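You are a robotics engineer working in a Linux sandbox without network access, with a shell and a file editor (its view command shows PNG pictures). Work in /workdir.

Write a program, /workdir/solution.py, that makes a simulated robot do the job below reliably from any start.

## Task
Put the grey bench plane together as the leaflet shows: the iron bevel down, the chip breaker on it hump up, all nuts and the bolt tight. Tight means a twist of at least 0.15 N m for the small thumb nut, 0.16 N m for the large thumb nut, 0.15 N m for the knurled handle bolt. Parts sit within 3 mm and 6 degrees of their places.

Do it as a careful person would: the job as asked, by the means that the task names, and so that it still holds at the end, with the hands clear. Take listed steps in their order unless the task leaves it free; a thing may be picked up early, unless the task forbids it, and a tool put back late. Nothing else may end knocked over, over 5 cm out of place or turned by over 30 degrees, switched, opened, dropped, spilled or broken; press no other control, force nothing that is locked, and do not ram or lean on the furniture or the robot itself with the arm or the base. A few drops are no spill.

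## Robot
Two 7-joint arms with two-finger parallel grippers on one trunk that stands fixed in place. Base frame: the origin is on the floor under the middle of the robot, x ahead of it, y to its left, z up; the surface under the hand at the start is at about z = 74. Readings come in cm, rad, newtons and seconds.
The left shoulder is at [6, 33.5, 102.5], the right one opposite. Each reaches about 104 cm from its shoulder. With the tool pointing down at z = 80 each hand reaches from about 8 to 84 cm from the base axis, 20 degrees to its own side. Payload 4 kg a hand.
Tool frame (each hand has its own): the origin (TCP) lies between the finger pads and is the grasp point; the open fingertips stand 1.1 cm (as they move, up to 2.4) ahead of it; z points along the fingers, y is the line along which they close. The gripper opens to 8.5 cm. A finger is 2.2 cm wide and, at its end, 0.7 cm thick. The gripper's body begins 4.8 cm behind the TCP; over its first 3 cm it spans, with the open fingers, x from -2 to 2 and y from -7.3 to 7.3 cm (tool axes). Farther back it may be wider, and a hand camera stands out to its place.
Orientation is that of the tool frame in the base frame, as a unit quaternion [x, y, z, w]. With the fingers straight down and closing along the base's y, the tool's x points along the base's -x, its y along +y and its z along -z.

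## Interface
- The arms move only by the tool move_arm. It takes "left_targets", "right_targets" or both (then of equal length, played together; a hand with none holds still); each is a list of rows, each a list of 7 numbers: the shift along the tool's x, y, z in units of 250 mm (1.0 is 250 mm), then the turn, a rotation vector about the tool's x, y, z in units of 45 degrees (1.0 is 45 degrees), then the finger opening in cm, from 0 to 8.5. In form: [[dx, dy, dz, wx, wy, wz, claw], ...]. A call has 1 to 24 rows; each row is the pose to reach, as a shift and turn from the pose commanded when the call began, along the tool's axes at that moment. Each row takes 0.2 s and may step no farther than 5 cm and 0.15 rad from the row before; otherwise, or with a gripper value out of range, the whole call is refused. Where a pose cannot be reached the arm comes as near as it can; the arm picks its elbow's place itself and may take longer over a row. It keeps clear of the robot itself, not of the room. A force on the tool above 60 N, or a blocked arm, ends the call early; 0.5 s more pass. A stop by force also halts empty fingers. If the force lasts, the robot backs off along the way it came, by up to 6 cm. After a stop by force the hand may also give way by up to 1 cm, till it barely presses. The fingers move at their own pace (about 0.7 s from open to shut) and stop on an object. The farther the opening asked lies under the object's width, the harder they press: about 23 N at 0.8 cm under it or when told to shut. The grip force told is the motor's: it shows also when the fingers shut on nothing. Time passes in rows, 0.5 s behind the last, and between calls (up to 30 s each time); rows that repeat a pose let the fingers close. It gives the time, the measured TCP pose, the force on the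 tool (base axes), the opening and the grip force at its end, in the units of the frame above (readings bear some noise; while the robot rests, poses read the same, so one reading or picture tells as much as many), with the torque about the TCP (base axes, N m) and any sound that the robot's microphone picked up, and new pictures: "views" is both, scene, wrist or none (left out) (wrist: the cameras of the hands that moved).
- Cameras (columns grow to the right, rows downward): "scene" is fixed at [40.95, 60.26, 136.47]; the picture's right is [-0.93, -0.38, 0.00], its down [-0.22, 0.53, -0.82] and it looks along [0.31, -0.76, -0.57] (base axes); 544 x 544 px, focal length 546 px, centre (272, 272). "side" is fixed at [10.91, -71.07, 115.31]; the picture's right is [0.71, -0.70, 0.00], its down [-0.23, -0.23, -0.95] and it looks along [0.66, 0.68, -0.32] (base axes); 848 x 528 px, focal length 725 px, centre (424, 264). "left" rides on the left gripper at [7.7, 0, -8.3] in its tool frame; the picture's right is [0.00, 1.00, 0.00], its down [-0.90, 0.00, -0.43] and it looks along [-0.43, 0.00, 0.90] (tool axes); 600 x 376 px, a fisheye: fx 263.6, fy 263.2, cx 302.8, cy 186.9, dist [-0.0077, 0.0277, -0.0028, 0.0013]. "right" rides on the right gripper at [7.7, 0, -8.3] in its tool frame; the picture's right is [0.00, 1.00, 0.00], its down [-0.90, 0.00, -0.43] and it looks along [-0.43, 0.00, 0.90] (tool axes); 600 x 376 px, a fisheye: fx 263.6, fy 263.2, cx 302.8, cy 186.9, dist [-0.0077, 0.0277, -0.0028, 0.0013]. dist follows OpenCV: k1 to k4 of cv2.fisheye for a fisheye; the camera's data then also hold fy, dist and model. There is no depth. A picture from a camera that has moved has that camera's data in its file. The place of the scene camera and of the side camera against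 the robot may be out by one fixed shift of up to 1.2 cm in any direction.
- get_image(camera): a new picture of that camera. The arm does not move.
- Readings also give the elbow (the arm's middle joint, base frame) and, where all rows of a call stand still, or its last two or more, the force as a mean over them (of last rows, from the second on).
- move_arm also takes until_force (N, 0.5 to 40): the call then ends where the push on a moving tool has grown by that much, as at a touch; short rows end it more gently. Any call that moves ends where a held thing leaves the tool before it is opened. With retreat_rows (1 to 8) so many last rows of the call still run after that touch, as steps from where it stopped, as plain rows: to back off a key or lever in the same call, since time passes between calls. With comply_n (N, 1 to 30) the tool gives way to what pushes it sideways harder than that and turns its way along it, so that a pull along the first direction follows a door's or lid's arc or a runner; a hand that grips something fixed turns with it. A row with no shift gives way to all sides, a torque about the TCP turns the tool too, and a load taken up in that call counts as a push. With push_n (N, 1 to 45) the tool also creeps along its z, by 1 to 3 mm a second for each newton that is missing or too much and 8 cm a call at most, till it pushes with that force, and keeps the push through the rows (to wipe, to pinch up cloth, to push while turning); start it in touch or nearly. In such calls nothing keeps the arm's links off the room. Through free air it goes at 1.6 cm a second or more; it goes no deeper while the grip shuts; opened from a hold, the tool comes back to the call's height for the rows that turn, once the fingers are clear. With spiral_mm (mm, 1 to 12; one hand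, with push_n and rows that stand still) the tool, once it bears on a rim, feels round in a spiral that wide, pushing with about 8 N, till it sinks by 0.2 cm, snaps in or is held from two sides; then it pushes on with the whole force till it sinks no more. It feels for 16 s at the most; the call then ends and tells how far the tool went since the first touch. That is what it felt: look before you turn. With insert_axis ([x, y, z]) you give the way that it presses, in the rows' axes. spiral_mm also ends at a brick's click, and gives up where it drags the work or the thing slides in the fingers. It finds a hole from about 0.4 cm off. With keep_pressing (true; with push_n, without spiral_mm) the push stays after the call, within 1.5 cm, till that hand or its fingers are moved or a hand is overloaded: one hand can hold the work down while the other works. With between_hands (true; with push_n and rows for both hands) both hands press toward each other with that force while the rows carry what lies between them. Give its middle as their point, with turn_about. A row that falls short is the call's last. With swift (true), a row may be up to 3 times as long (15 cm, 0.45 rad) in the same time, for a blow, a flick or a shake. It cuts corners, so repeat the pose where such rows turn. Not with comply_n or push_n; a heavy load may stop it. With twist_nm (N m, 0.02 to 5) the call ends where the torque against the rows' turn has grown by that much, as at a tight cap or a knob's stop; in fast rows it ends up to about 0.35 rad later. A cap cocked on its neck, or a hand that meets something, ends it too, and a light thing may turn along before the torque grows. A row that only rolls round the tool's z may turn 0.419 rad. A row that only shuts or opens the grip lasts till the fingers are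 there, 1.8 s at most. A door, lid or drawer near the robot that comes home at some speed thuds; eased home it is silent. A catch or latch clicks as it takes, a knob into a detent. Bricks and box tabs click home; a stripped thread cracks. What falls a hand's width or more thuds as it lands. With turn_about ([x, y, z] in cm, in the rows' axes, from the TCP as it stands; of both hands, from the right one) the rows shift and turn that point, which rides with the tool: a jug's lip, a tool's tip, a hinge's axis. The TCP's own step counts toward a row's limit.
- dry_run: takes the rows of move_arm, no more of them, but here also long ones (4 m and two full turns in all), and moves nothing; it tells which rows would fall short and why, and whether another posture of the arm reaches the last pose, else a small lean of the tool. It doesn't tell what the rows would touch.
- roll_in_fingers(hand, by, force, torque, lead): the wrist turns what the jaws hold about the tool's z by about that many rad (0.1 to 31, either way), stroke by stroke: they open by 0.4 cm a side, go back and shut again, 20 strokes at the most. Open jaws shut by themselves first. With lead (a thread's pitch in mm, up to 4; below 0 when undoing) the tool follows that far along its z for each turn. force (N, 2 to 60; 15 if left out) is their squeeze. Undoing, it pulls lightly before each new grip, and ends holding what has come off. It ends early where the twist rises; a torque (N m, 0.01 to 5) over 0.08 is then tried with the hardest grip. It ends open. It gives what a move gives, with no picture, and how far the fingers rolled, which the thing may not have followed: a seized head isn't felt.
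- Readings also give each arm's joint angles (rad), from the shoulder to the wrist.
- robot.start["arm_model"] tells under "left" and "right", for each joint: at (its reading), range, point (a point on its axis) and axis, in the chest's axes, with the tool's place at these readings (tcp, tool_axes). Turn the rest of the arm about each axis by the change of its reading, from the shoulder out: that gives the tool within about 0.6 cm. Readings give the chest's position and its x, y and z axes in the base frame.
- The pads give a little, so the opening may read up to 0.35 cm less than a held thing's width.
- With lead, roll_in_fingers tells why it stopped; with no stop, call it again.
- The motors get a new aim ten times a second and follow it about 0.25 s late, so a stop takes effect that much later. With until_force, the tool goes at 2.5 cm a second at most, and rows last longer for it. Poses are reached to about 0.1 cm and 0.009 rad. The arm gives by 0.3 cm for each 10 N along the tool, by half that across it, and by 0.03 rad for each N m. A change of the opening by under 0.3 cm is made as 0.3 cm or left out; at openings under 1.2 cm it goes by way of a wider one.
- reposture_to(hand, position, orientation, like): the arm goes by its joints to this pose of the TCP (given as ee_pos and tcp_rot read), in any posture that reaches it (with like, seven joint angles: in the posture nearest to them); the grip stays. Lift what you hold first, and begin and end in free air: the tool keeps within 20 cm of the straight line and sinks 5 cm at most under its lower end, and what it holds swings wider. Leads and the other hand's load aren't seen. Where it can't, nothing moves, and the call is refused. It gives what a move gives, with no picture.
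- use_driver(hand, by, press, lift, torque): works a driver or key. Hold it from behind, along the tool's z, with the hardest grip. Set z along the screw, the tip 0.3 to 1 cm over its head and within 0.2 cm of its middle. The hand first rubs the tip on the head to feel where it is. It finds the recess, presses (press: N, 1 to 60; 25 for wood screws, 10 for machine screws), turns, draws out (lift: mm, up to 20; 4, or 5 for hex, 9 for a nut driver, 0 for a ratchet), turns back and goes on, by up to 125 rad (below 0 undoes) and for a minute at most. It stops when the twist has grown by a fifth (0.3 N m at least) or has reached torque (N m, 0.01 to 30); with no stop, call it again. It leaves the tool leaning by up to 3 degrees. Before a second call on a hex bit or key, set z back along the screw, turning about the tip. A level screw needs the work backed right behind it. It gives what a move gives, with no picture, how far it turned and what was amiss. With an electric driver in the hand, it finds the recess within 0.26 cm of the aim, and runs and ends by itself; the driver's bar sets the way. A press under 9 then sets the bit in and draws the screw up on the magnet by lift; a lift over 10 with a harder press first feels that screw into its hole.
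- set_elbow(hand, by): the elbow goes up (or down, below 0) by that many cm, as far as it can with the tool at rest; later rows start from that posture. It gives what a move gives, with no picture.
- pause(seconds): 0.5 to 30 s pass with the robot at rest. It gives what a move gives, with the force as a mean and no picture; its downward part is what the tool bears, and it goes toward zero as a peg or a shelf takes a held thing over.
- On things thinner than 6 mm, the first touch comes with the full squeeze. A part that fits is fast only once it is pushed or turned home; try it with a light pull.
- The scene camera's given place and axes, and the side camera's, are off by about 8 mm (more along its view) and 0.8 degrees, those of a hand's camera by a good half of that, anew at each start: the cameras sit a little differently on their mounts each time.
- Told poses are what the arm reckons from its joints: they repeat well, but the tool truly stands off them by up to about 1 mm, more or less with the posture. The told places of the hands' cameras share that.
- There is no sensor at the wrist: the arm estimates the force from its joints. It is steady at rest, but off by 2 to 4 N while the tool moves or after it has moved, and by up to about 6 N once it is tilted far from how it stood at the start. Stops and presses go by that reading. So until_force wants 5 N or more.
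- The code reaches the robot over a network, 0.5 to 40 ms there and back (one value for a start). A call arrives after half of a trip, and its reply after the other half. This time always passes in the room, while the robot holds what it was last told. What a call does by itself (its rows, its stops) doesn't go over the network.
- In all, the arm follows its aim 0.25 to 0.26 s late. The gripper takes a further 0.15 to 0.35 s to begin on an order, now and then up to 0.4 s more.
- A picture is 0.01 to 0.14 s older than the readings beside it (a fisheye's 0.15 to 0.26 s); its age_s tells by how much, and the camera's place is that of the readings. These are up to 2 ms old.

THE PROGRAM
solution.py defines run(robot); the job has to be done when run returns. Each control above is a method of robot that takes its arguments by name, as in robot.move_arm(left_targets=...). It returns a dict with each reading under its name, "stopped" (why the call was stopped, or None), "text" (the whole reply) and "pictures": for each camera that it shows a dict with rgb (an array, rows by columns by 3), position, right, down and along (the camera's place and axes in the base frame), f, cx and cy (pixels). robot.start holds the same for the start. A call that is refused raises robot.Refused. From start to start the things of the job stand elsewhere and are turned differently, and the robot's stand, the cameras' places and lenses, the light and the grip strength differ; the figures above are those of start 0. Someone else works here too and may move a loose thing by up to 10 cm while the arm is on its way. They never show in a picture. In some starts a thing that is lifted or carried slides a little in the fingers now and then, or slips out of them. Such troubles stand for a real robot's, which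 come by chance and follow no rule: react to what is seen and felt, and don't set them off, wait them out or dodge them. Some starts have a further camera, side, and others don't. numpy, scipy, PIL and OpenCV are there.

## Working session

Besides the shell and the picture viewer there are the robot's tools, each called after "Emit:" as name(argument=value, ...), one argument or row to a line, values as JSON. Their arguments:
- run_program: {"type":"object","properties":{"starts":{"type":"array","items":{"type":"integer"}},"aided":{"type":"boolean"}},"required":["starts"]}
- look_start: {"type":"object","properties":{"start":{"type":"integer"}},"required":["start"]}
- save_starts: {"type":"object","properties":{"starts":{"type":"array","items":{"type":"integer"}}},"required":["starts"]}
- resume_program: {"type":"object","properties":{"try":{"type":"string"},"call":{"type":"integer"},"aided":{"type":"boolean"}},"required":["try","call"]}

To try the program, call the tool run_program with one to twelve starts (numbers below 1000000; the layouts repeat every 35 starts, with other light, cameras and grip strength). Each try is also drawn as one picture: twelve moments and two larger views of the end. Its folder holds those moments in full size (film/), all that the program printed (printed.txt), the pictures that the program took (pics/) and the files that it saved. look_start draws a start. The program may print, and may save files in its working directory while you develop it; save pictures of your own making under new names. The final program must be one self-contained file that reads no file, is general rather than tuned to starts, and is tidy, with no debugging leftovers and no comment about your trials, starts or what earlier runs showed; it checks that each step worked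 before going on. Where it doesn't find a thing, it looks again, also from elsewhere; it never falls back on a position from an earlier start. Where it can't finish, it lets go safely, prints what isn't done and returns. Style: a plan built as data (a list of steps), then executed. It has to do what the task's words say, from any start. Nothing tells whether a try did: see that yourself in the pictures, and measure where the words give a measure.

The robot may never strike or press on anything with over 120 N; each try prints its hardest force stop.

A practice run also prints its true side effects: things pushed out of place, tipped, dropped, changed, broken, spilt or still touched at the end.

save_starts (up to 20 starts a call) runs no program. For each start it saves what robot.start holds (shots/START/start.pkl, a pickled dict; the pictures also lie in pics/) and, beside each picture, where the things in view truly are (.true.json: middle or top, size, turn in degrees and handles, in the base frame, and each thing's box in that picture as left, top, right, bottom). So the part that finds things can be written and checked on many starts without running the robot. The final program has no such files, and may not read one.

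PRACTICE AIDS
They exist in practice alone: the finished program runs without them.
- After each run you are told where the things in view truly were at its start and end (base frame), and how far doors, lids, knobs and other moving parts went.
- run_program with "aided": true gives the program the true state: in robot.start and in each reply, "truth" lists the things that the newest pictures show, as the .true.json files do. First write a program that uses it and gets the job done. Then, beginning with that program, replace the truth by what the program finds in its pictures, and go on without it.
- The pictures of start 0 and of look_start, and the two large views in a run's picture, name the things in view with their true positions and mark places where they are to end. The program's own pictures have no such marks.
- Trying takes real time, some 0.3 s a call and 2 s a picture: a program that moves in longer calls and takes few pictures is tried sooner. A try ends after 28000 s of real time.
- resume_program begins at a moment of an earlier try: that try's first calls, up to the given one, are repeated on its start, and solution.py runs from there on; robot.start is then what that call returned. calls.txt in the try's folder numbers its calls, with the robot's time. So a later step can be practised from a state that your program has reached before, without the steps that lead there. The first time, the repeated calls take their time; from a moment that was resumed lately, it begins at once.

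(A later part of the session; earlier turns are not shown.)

```bash
cd /workdir && for r in runs/02[0-4]*; do echo "## $r"; cut -c1-210 $r/printed.txt; done
```

```text
## runs/020_start164
140s start [54.28 19.93 84.01] F [ 0.1  0.9 -0.4] T [-0.07  0.04  0.06] gap 2.8 0.1 taken
156.0 12.0 None [([54.4, 19.9, 81.7], 164.0)]
172.5 12.0 None [([54.2, 19.9, 81.6], 119.0)]
189.1 12.6 None [([54.3, 20.0, 81.5], 74.0)]
205.6 11.7 None [([54.2, 20.0, 81.4], -116.0)]
0.4 20.6 -0.01 0.0 [-2.6  1.7  0.5] 0.0 [([54.2, 20.0, 81.4], -120.0)]
0.4 20.7 0.11 0.1 [-2.5  0.3  1. ] 0.0 [([54.2, 20.0, 81.4], -120.0)]
0.4 20.5 0.02 -0.02 [-2.3  1.   0.6] 0.0 [([54.2, 20.0, 81.4], -121.0)]
0.4 20.1 0.02 0.03 [-2.9  1.1  1.1] -0.0 [([54.3, 20.0, 81.4], -121.0)]
0.1 20.8 0.11 0.15 [-2.1  0.7  0.9] 0.0018 [([54.3, 20.0, 81.4], -121.0)]
0.1 21.3 0.09 0.11 [-3.   0.7  1.2] 0.0 [([54.3, 20.0, 81.4], -121.0)]
0.1 20.2 0.16 0.11 [-2.2  0.5  1.2] 0.0 [([54.3, 20.0, 81.4], -121.0)]
0.04 20.7 0.16 0.02 [-3.3  1.   0.2] 0.0045 [([54.3, 20.0, 81.4], -122.0)]
0.04 21.0 0.12 -0.03 [-2.9  0.3 -0.3] 0.0089 [([54.3, 20.0, 81.4], -122.0)]
263s {'by': 0.4, 'force': 60, 'torque': 0.2} [54.19 19.85 83.49] F [ 0.1 -1.7  0. ] T [ 0.35 -0.01  0.05] gap 3.16 0.1 fingers rolled: 0.157 strokes: 2 stopped: the twist at the wrist rose to the torque asked f
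[-0.042  0.017 -0.071  0.002  0.056  0.016  0.215] [([54.4, 20.0, 81.4], -123.0)]
269s {'by': 0.4, 'force': 60, 'torque': 0.2} [54.18 19.87 83.51] F [-0.4  0.   0. ] T [-0.02  0.04  0.1 ] gap 3.16 0.2 fingers rolled: 0.401 strokes: 1
[-0.051  0.03  -0.1   -0.002  0.089  0.035  0.328] [([54.4, 20.0, 81.4], -123.0)]
309s {'by': 3, 'force': 40, 'torque': 0.22, 'lead': 1.25} [54.43 19.98 83.6 ] F [0. 0. 0.] T [ 0.18  0.13 -0.06] gap 3.2 0.1 fingers rolled: 3.002 strokes: 5
[-0.068  0.051 -0.133 -0.007  0.113  0.051  0.424] [([54.4, 20.0, 81.4], -125.0)]
## runs/021_start164
140s start [54.27 19.91 84.  ] F [ 0.1  0.9 -0.4] T [-0.07  0.04  0.06] gap 2.8 0.1 taken
144s grip [54.35 20.07 84.38] F [-0.7  2.7  0.5] T [ 0.09 -0.06  0.13] gap 2.04 20.8
84.17 84.38 [-1.6  3.4  4.3] 20.6
83.99 84.38 [-2.4  3.8  8. ] 21.0
83.81 84.38 [-2.7  4.2  9.9] 20.6
83.63 84.26 [-2.4  3.7 11. ] 21.0
83.45 84.09 [-0.5  3.  12.2] 20.5
84.09 [ 0.1  4.  11.3]
84.08 [ 0.1  4.  11.3]
open 84.09 [ 0.5 -1.1  0.3] [([54.4, 20.1, 81.9], -151.0)]
156s grip [54.36 20.08 84.35] F [ 0.9  2.3 -0.8] T [ 0.03 -0.07  0.05] gap 2.04 12.4
84.17 84.35 [0.5 2.7 1. ] 12.1
83.99 84.35 [-0.4  3.2  4.6] 12.6
83.81 84.31 [-1.1  3.8  7.8] 12.6
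83.63 84.04 [0.4 4.5 6.4] 12.5
83.45 83.85 [0.3 5.2 6.4] 12.4
83.82 [0.5 5.2 6.7]
83.81 [0.5 5.1 6.6]
open 83.82 [-0.4  0.5 -0.1] [([54.4, 20.1, 81.9], -150.0)]
free 0.05 -0.12 -0.13 -0.0066 -0.0066
free 0.05 0.04 0.04 -0.0065 -0.0085
free 0.05 -0.08 -0.08 -0.0013 -0.0032
free 0.05 0.01 0.0 -0.0026 -0.0026
free -0.05 -0.03 -0.03 0.0012 0.0012
free -0.05 0.01 0.0 -0.0027 -0.0027
free -0.05 0.07 0.08 -0.0066 -0.0046
free -0.05 0.07 0.07 -0.002 -0.002
free 0.02 0.03 0.04 -0.0054 -0.0054
free 0.02 0.08 0.07 -0.0023 -0.0023
free 0.02 0.21 0.22 -0.0074 -0.0074
free 0.02 0.06 0.06 -0.0034 -0.0053
free 0.2 0.1 0.07 -0.004 -0.004
free 0.2 0.02 0.0 -0.0041 -0.0041
free 0.2 0.05 0.06 -0.0008 -0.0025
free -0.2 0.05 0.04 -0.0014 -0.0014
free -0.2 0.0 0.02 -0.0021 -0.0021
free -0.2 -0.03 -0.04 -0.0053 -0.0014
## runs/022_start129
180.6 0.0 1.88 None [-89]
197.1 0.1 1.88 None [-89]
213.6 0.0 1.88 None [-89]
229.9 0.1 1.88 None [-89]
[-89]
fine 0.1
1.68/-0.13 1.68/-0.23 1.68/-0.14 1.68/-0.28 1.68/-0.15 1.68/-0.21 1.68/-0.11 1.68/-0.18 1.68/-0.21 1.68/-0.08 1.68/-0.14 1.68/-0.10 1.68/-0.13 1.68/-0.26 1.68/-0.09 1.68/-0.03 1.68/-0.22 1.68/-0.02 1.68/-0.18 1
MARK 255.0
0.0 4 0.1 [-89] 1.68/-0.11* 1.68/0.00 1.68/0.11* 1.68/0.00* [-89]
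0.0 4 0.1 [-89] 1.73/0.03* 1.73/-0.04* 1.68/-0.11* 1.68/0.01* [-89]
0.1 4 0.4 [-89] 1.73/0.00* 1.73/-0.02* 1.73/-0.03* 1.73/0.05* [-89]
0.1 4 0.4 [-89] 1.73/-0.01* 1.73/-0.03* 1.73/0.00* 1.73/-0.04* [-89]
0.1 4 0.4 [-89] 1.73/0.01* 1.73/-0.01* 1.73/-0.01* 1.73/-0.10* [-89]
0.1 1 0.1 [-89] 1.60/0.00* 1.60/0.01* 1.60/0.00* 1.60/0.01* [-89]
0.0 3 0.4 [-89] 1.60/0.00* 1.60/-0.13* 1.60/0.03* 1.60/0.01* [-89]
0.1 1 0.1 [-89] 1.52/0.12* 1.52/0.02* 1.52/0.03* 1.52/0.00* [-89]
0.1 3 0.4 [-89] 1.52/-0.05* 1.52/0.00* 1.52/0.00* 1.52/0.01* [-89]
0.1 1 0.1 [-89] 1.32/0.01* 1.32/0.01* 1.32/-0.01 1.32/-0.05* [-89]
32.9 1 0.1 [-89] 0.00/0.03* 0.00/0.00 0.00/0.03* 0.00/0.00* [-89]
34.0 3 0.4 [-89] 0.00/0.00* 0.00/-0.01* 0.00/-0.02* 0.00/-0.04* [-89]
## runs/023_start94
[-88, -116]
fine 16.1
2.08/0.26 2.08/0.08 2.08/0.01 2.08/0.11 2.08/0.03 2.08/0.06 2.08/0.19 2.08/0.13 2.05/0.16 2.05/0.05 2.05/0.26 2.08/0.12 2.08/-0.01 2.08/0.17 2.08/-0.05 2.08/-0.01 2.08/-0.06 2.08/0.02 2.08/0.10 2.05/0.17 [-88, 
MARK 254.7
18.7 3 0.1 [-88, -121] 2.05/-0.02 2.05/0.13* 2.05/-0.03* 2.05/-0.22* [-88, -121]
17.6 4 0.4 [-88, -121] 2.05/0.03* 2.05/-0.04 2.05/-0.03* 2.05/0.00* [-88, -121]
16.2 4 0.4 [-89, -122] 2.08/-0.17* 2.05/-0.04* 2.08/0.00* 2.08/-0.01 [-89, -122]
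17.8 4 0.4 [-88, -122] 2.08/0.00* 2.08/-0.07* 2.08/-0.13* 2.08/0.16* [-88, -122]
18.9 1 0.1 [-88, -122] 2.08/0.28* 2.08/-0.08* 2.08/-0.16* 2.08/-0.10* [-88, -123]
19.3 3 0.4 [-88, -123] 2.08/0.03* 2.08/0.00* 2.08/-0.01* 2.08/-0.20* [-88, -124]
32.7 1 0.1 [-88, -127] 2.08/0.06* 2.08/-0.02* 2.08/0.14* 2.08/0.06* [-88, -128]
32.8 3 0.4 [-88, -129] 2.08/-0.10* 2.08/0.10* 2.08/0.14* 2.08/0.08* [-88, -130]
32.1 6 0.4 [-88, -131] 2.08/0.32* 2.08/0.25* 2.08/0.49* 2.08/0.28* [-88, -132]
## runs/024_start164
[-87, -116]
fast 208 -34 -34 -35 -36 -36 -37 260 20.9
loosened 1
slow 273 -34 -36 -36 -37 -38 -40 345 21.2
stuck
long 381 -38 -39 -40 -40 -40 -41 447 20.8
stuck
impact 484 -39 -39 -39 -40 -41 -41 541 21.0
stuck
```

```bash
cd /workdir && cat build.sh && wc -l src/*
```

```text
#!/bin/bash
# build.sh            -> development solution.py (log.txt, pictures, watchdog)
# build.sh state.pkl  -> the same, resuming from a saved step
# build.sh final      -> the finished program
cd /workdir
if [ "$1" = final ]; then cat src/[a-y]_*.py | grep -v '# DEV$' > solution.py
else cat src/[a-z]_*.py > solution.py
  [ -n "$1" ] && python3 -c "import zlib;print('BLOB=',repr(zlib.compress(open('$1','rb').read())))" >> solution.py
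  [ -n "$2" ] && cat $2 >> solution.py
fi
python3 -m py_compile solution.py && wc -l solution.py
    76 src/a_geometry.py
   151 src/b_shapes.py
   196 src/c_models.py
   249 src/d_vision.py
   175 src/e_motion.py
   287 src/f_search.py
   555 src/g_bench.py
   389 src/h_job.py
    67 src/z_dev.py
  2145 total
```

```bash
cd /workdir && cat src/f_search.py
```

```text
# ------------------------------------------------------------ finding things

WORKSPACE = (24, -60), (100, 54)


def lattice(low, high, cell):
    """Points that fill a box, indexed by z, x and y."""
    z, x, y = np.mgrid[low[2]:high[2]:cell, low[0]:high[0]:cell, low[1]:high[1]:cell]
    return np.stack([x, y, z], -1)


def tones(view):
    """Per pixel, on a log scale: red over green, green over blue, and lightness."""
    red, green, blue = np.moveaxis(np.log(view.image + 4), 2, 0)
    return np.stack([red - green, green - blue, green], 2)


def learn_wood(views):
    """Note the bench's colour as one camera sees it: the usual colour in front of the robot."""
    ahead = lattice((45, -35, BENCH), (80, 30, BENCH + 1), 1)
    seen = []
    for view in views:
        pixels = view.project(ahead)
        seen.append(sample(tones(view), pixels)[view.shows(pixels)])
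    views[0].mount.wood = np.median(np.concatenate(seen), 0)


def colours(view):
    """Per pixel: how far it is grey, brass, brown, a thin rod, or anything but the bench."""
    if view.colours is None:
        red, yellow, light = np.moveaxis(tones(view) - view.mount.wood, 2, 0)
        brown = ramp(red - 0.45 * yellow, 0.09, 0.18) * ramp(light, -0.05, -0.3)
        grey = ramp(-red - yellow, 0.15, 0.35) * ramp(yellow, -0.02, -0.12)
        brass = ramp(yellow - 1.8 * red, 0.13, 0.27) * (1 - grey * ramp(light, 0.3, 0.1))
        other = np.maximum.reduce([grey, brass, brown, ramp(light, -0.8, -1.2)])
        thin = np.maximum(ndimage.white_tophat(grey, 13), (1 - grey) * ramp(
            ndimage.black_tophat(ndimage.gaussian_filter(light, 0.7), 11), 0.15, 0.35))
        classes = np.float32(np.stack([grey, brass, brown, thin, other], 2))
        view.colours = ndimage.grey_closing(classes, (3, 3, 1))
    return view.colours


def own_colour(kind, classes):
    return np.maximum(classes[kind.colour], 0.85 * kind.slender * classes[THIN])


def clearest(views, part, count=5):
    """The nearest of the views that show most of a part."""
    def clarity(view):
        shown = view.shows(view.project(apply(part.pose, part.shape.skin[::3])))
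        return shown.mean() / norm(view.pose[:3, 3] - part.middle)
    return sorted(views, key=clarity)[-count:]


def colour_match(views, part, known):
    """How well a part's silhouettes agree with the patches of its colour, up to 1."""
    wrong, total = 0, 1
    for view in views:
        rim = int(np.clip(0.8 * view.lens["f"] / norm(view.pose[:3, 3] - part.middle), 2, 20))
        inside = view.silhouette(part)
        counted = cv2.dilate(inside, np.ones((2 * rim + 1,) * 2, np.uint8)) & view.usable
        for other in known:
            if norm(other.middle - part.middle) < other.shape.radius + part.shape.radius + 3:
                counted &= ~view.silhouette(other, 1)
        classes, inside = colours(view)[counted > 0], inside[counted > 0] > 0
        own = own_colour(part.shape, classes.T)
        other = np.maximum(own, classes[:, OTHER])
        wrong += np.sum(1 - (0.4 * own + 0.6 * other)[inside]) + np.sum(own[~inside])
        total += min(inside.sum(), (~inside).sum())
    return (total - 1 - wrong) / total


def stand(part):
    """The block that the bolt stands in while it is loose and upright."""
    perched = part.shape is BOLT and not part.carrier and part.pose[2, 2] > 0.9
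    return [Part(BLOCK, shift(*part.pose[:2, 3], BENCH))] if perched else []


def alike(kind, a, b):
    """Whether two poses of a kind are close enough to lead to the same fit."""
    change = inverse(a) @ b
    angle = np.arccos(np.clip(change[2, 2], -1, 1)) if kind.round else norm(rotvec_of(change))
    return angle < 0.5 and norm(apply(change, kind.middle) - kind.middle) < 1 + kind.radius / 4


def template(kind, stance):
    """Points on a part that lies in a stance, and points that fringe it when seen from above."""
    chance, skin = np.random.default_rng(0), apply(stance, kind.skin)
    fringe = chance.choice(skin, 4000) + chance.normal(0, (1, 1, 0), (4000, 3))
    distance, nearest = cKDTree(skin[:, :2]).query(fringe[:, :2], 4)
    fringe[:, 2] = skin[nearest, 2].max(1)
    return chance.choice(skin, 100), fringe[np.abs(distance[:, 0] - 0.8) < 0.3][:100]


class Scan:
    """What colour the views agree on, voxel by voxel, over a patch of the bench."""

    CELL = 0.4

    def __init__(self, views, low, high, height=19.0):
        self.views, self.low = views, np.array([*low, BENCH])
        self.grid = lattice(self.low, (*high, BENCH + height), self.CELL)
        weights = np.full(self.grid.shape[:3], 0.01)
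        total = weights[..., None] * (np.arange(5) == OTHER)
        for view, (level, points) in itertools.product(views, enumerate(self.grid)):
            pixels = view.project(points)
            weight = view.shows(pixels) * np.abs(unit(view.pose[:3, 3] - points)[..., 2]) ** 3
            total[level] += sample(colours(view), pixels) * weight[..., None]
            weights[level] += weight
        self.colours = np.float32(np.moveaxis(total, 3, 0) / weights)
        covered = ndimage.uniform_filter(self.colours[OTHER, 0], 5)
        self.broad = ndimage.grey_opening(covered, 27, mode="nearest") > 0.5
        self.top = self.bench_top()

    def bench_top(self):
        """The rectangle round the largest stretch of wood."""
        labels = ndimage.label(ndimage.binary_opening(self.colours[OTHER, 0] < 0.3, None, 2))[0]
        cells = np.argwhere(labels == np.bincount(labels[labels > 0], minlength=1).argmax())
        corners = cv2.boxPoints(cv2.minAreaRect(np.float32(cells[:, ::-1])))
        return cv2.fillConvexPoly(np.zeros_like(labels), np.int32(np.rint(corners)), 1) > 0

    def cells(self, points):
        return np.rint((points - self.low) / self.CELL).astype(int)[..., [2, 0, 1]]

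    def footprint(self, part):
        mask = np.zeros(self.colours.shape[2:], np.uint8)
        for slab in part.shape.slabs:
            cells = self.cells(apply(part.pose, slab))[:, :0:-1].astype(np.int32)
            cv2.fillConvexPoly(mask, cv2.convexHull(cells), 1)
        return ndimage.maximum_filter(mask, 3) > 0

    def field(self, kind, known):
        """A kind's colour over the bench, less that of known parts and of far broader things."""
        spoken_for = np.any([
            ndimage.maximum_filter(self.broad & ndimage.minimum_filter(self.top, 15), 5),
            ~ndimage.maximum_filter(self.top, 3), *map(self.footprint, known)], 0)
        own = own_colour(kind, self.colours)
        return (0.8 * own ** 2 + 0.2 * self.colours[OTHER] ** 2) * ~spoken_for

    def guesses(self, kind, field, count=60):
        """The likeliest poses of a kind that rests on the bench or on its stand, best first."""
        border = int(2 * kind.radius / self.CELL) + 6
        padded, (rows, columns) = np.pad(field, border), field.shape[1:]

        def mean_at(points):
            cells = self.cells(points) + border
            return sum(padded[z, x:x + rows, y:y + columns] for z, x, y in cells) / len(cells)

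        found, chosen = [], []
        for stance in kind.stances:
            inside, fringe = template(kind, stance)
            yaws = 1 if kind.round and abs(stance[2, 2]) > 0.99 else int(8 + 4 * kind.radius)
            for yaw in np.linspace(0, 2 * np.pi, yaws, False):
                pose = shift(*self.low) @ turn(Z * yaw)
                score = mean_at(apply(pose, inside)) - 1.3 * mean_at(apply(pose, fringe))
                peaks = np.argwhere((score == ndimage.maximum_filter(score, 9)) & (score > 0.1))
                found += [(score[x, y], shift(x * self.CELL, y * self.CELL) @ pose @ stance)
                          for x, y in peaks[np.argsort(-score[tuple(peaks.T)])[:4 + 16 // yaws]]]
        for _, pose in sorted(found, key=lambda entry: -entry[0]):
            if len(chosen) < count and not any(alike(kind, pose, other) for other in chosen):
                chosen.append(pose)
        return chosen

    def propped(self, kind, field, pose):
        """A guess lifted and tilted into the colour, for a part that leans on something."""
        chance, limit = np.random.default_rng(0), np.array(field.shape) - 1
        skin = chance.choice(kind.skin, 200)

        def merit(trial):
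            points = apply(trial, skin)
            inside = field[tuple(np.clip(self.cells(points), 0, limit).T)]
            return np.mean(inside * (points[:, 2] > BENCH - 0.2))

        for scale in np.geomspace(1, 0.15, 15):
            steps = chance.normal(0, scale * np.repeat([0.6, 0.2], 3), (30, 6))
            middle = apply(pose, kind.middle)
            pose = max([pose, *(shift(*s[:3]) @ about(middle, s[3:]) @ pose for s in steps)],
                       key=merit)
        return pose

    def find(self, part, known):
        """Set a lost part to its best match among the things not yet known, if there is one."""
        kind, last, near = part.shape, part.pose, part.middle

        def likeness(pose):
            part.pose = pose
            match = colour_match(clearest(self.views, part), part, known + stand(part))
            return match - 0.003 * norm((part.middle - near)[:2])

        def fitted(pose, spread, handicap=0.0):
            part.pose = pose
            views, others = clearest(self.views, part), known + stand(part)
            fit(views, [part], {part: (shift(*part.middle), spread)}, [6, 3, 2, 1.5], others)
            support = edge_support(views, part, others)
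            return support + likeness(part.pose) - handicap, support, part.pose

        field = self.field(kind, [other for other in known if part not in other.lineage()
                                  and other.shape is not BLOCK and other.shape.colour == kind.colour])
        guesses = self.guesses(kind, field)
        guesses[3:] = sorted(guesses[3:], key=likeness, reverse=True)
        fits = [fitted(guess, RESTING) for guess in guesses[:10]]
        fits += [fitted(self.propped(kind, field, guess), LOOSE, 0.12) for guess in guesses[:5]]
        if all(support < 0.6 for _, support, _ in fits):
            fits += [fitted(guess, RESTING) for guess in guesses[10:40]]
        self.fits = fits  # DEV
        merit, support, pose = max(fits, key=lambda entry: entry[0], default=(0, 0, last))
        for jolt in np.random.default_rng(0).normal(0, np.repeat([0.3, 0.5], 3), (120, 6)):
            if merit > 0.5 and support < 0.7:
                jolted = shift(*jolt[:3]) @ about(apply(pose, kind.middle), jolt[3:]) @ pose
                merit, support, pose = max((merit, support, pose), fitted(jolted, LOOSE, 0.12),
                                           key=lambda entry: entry[0])
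        print(f"   find {merit:.2f} {support:.2f}", dev_pose(pose))  # DEV
        part.lost = support < 0.45 or merit < 0.8
        part.pose = last if part.lost else pose


def fit_mounts(views, parts, reaches):
    """Fit the cameras' mounts together with some parts on the bench."""
    freedom = {view.mount: (None, CAMERA) for view in views}
    freedom.update({part: (shift(*part.middle), NEARBY) for part in parts})
    fit(views, parts, freedom, reaches)
    print("   mounts", edge_support(views, parts[0]), *[dev_pose(m.pose) for m in list(freedom)[:2]])  # DEV


def find_body(views, body):
    """Find the plane's body in views whose mounts are not yet known."""
    def likeness(pose):
        body.pose = pose
        return colour_match(clearest(views, body), body, [])

    scan = Scan(views, *WORKSPACE, height=8)
    upright = [pose for pose in scan.guesses(BODY, scan.field(BODY, [])) if pose[2, 2] > 0.9]
    for body.pose in sorted(upright, key=likeness, reverse=True)[:8]:
        fit_mounts(views, [body], [12, 8, 8, 5, 5, 3, 2.5])
        if edge_support(views, body) > 0.55:
            return True
        for view in views:
            view.mount.pose = np.eye(4)
    return False


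class Ground:
    """What stands on the bench besides the parts, and where the bench is not bare."""

    BOARD, LEAFLET = 0.9, 27.0

    def __init__(self, scan, parts):
        ours = np.any([np.zeros_like(scan.broad), *map(scan.footprint, parts)], 0)
        top = ndimage.minimum_filter(scan.top, 7, mode="constant")
        apart = top & (ndimage.distance_transform_edt(~ours) * scan.CELL > 1)
        levels = scan.grid[..., 2] - BENCH
        heights = np.max(np.cumprod(scan.colours[OTHER] > 0.75, 0) * levels, 0) * apart
        heights[ndimage.maximum_filter(scan.broad, 7)] = 0
        spouts = np.max((scan.colours[BRASS] > 0.7) * levels, 0) * apart
        bulky = ndimage.minimum_filter(heights, 7) > 5
        leaflet = scan.broad & top
        depth = ndimage.maximum_filter1d(np.cumsum(leaflet, 0), 17, 1) * scan.CELL
        heights = np.maximum.reduce([
            heights, spouts * ndimage.maximum_filter(bulky, 61),
            leaflet * np.minimum(1 + 2.8 * depth, self.LEAFLET),
            self.BOARD * self.boards(scan, apart),
            *(self.BOARD * scan.footprint(Part(RACK, part.pose @ shift(part.shape.middle[0])))
              for part in parts if part.shape in (IRON, BREAKER, CAP))])
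        solid = np.arange(0, self.LEAFLET, scan.CELL)[:, None, None] < heights
        cells = np.argwhere(solid & ~ndimage.binary_erosion(solid))
        cells = cells[(cells[:, 0] > 0) & (cells.sum(1) % 2 == 0)]
        self.points = cells[:, [1, 2, 0]] * scan.CELL + scan.low
        self.taken = scan.grid[0][~top | (heights > 0)][:, :2]
        self.heights = heights * top - ~top  # DEV

    @staticmethod
    def boards(scan, region):
        """Where outlines other than the seams between planks give wooden boards away."""
        total, weights = 0, 0.05
        for view in scan.views:
            smooth = cv2.GaussianBlur(tones(view), (0, 0), 0.8) * np.float32([3, 3, 1])
            edges = norm(cv2.morphologyEx(smooth, cv2.MORPH_GRADIENT, np.ones((3, 3))), axis=2)
            pixels = view.project(scan.grid[1])
            weight = view.shows(pixels) * unit(view.pose[:3, 3] - scan.grid[1])[..., 2] ** 3
            total += weight * sample(cv2.dilate(edges, np.ones((3, 3))), pixels).clip(0, 0.25)
            weights += weight
        edges = total / weights
        grain = ndimage.percentile_filter(edges, 25, (1, 91))
        outlines = region & (edges > np.maximum(0.175, 0.1 + 0.6 * grain))
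        return ndimage.binary_opening(ndimage.grey_closing(outlines, 9), np.ones((7, 7))) & region
```

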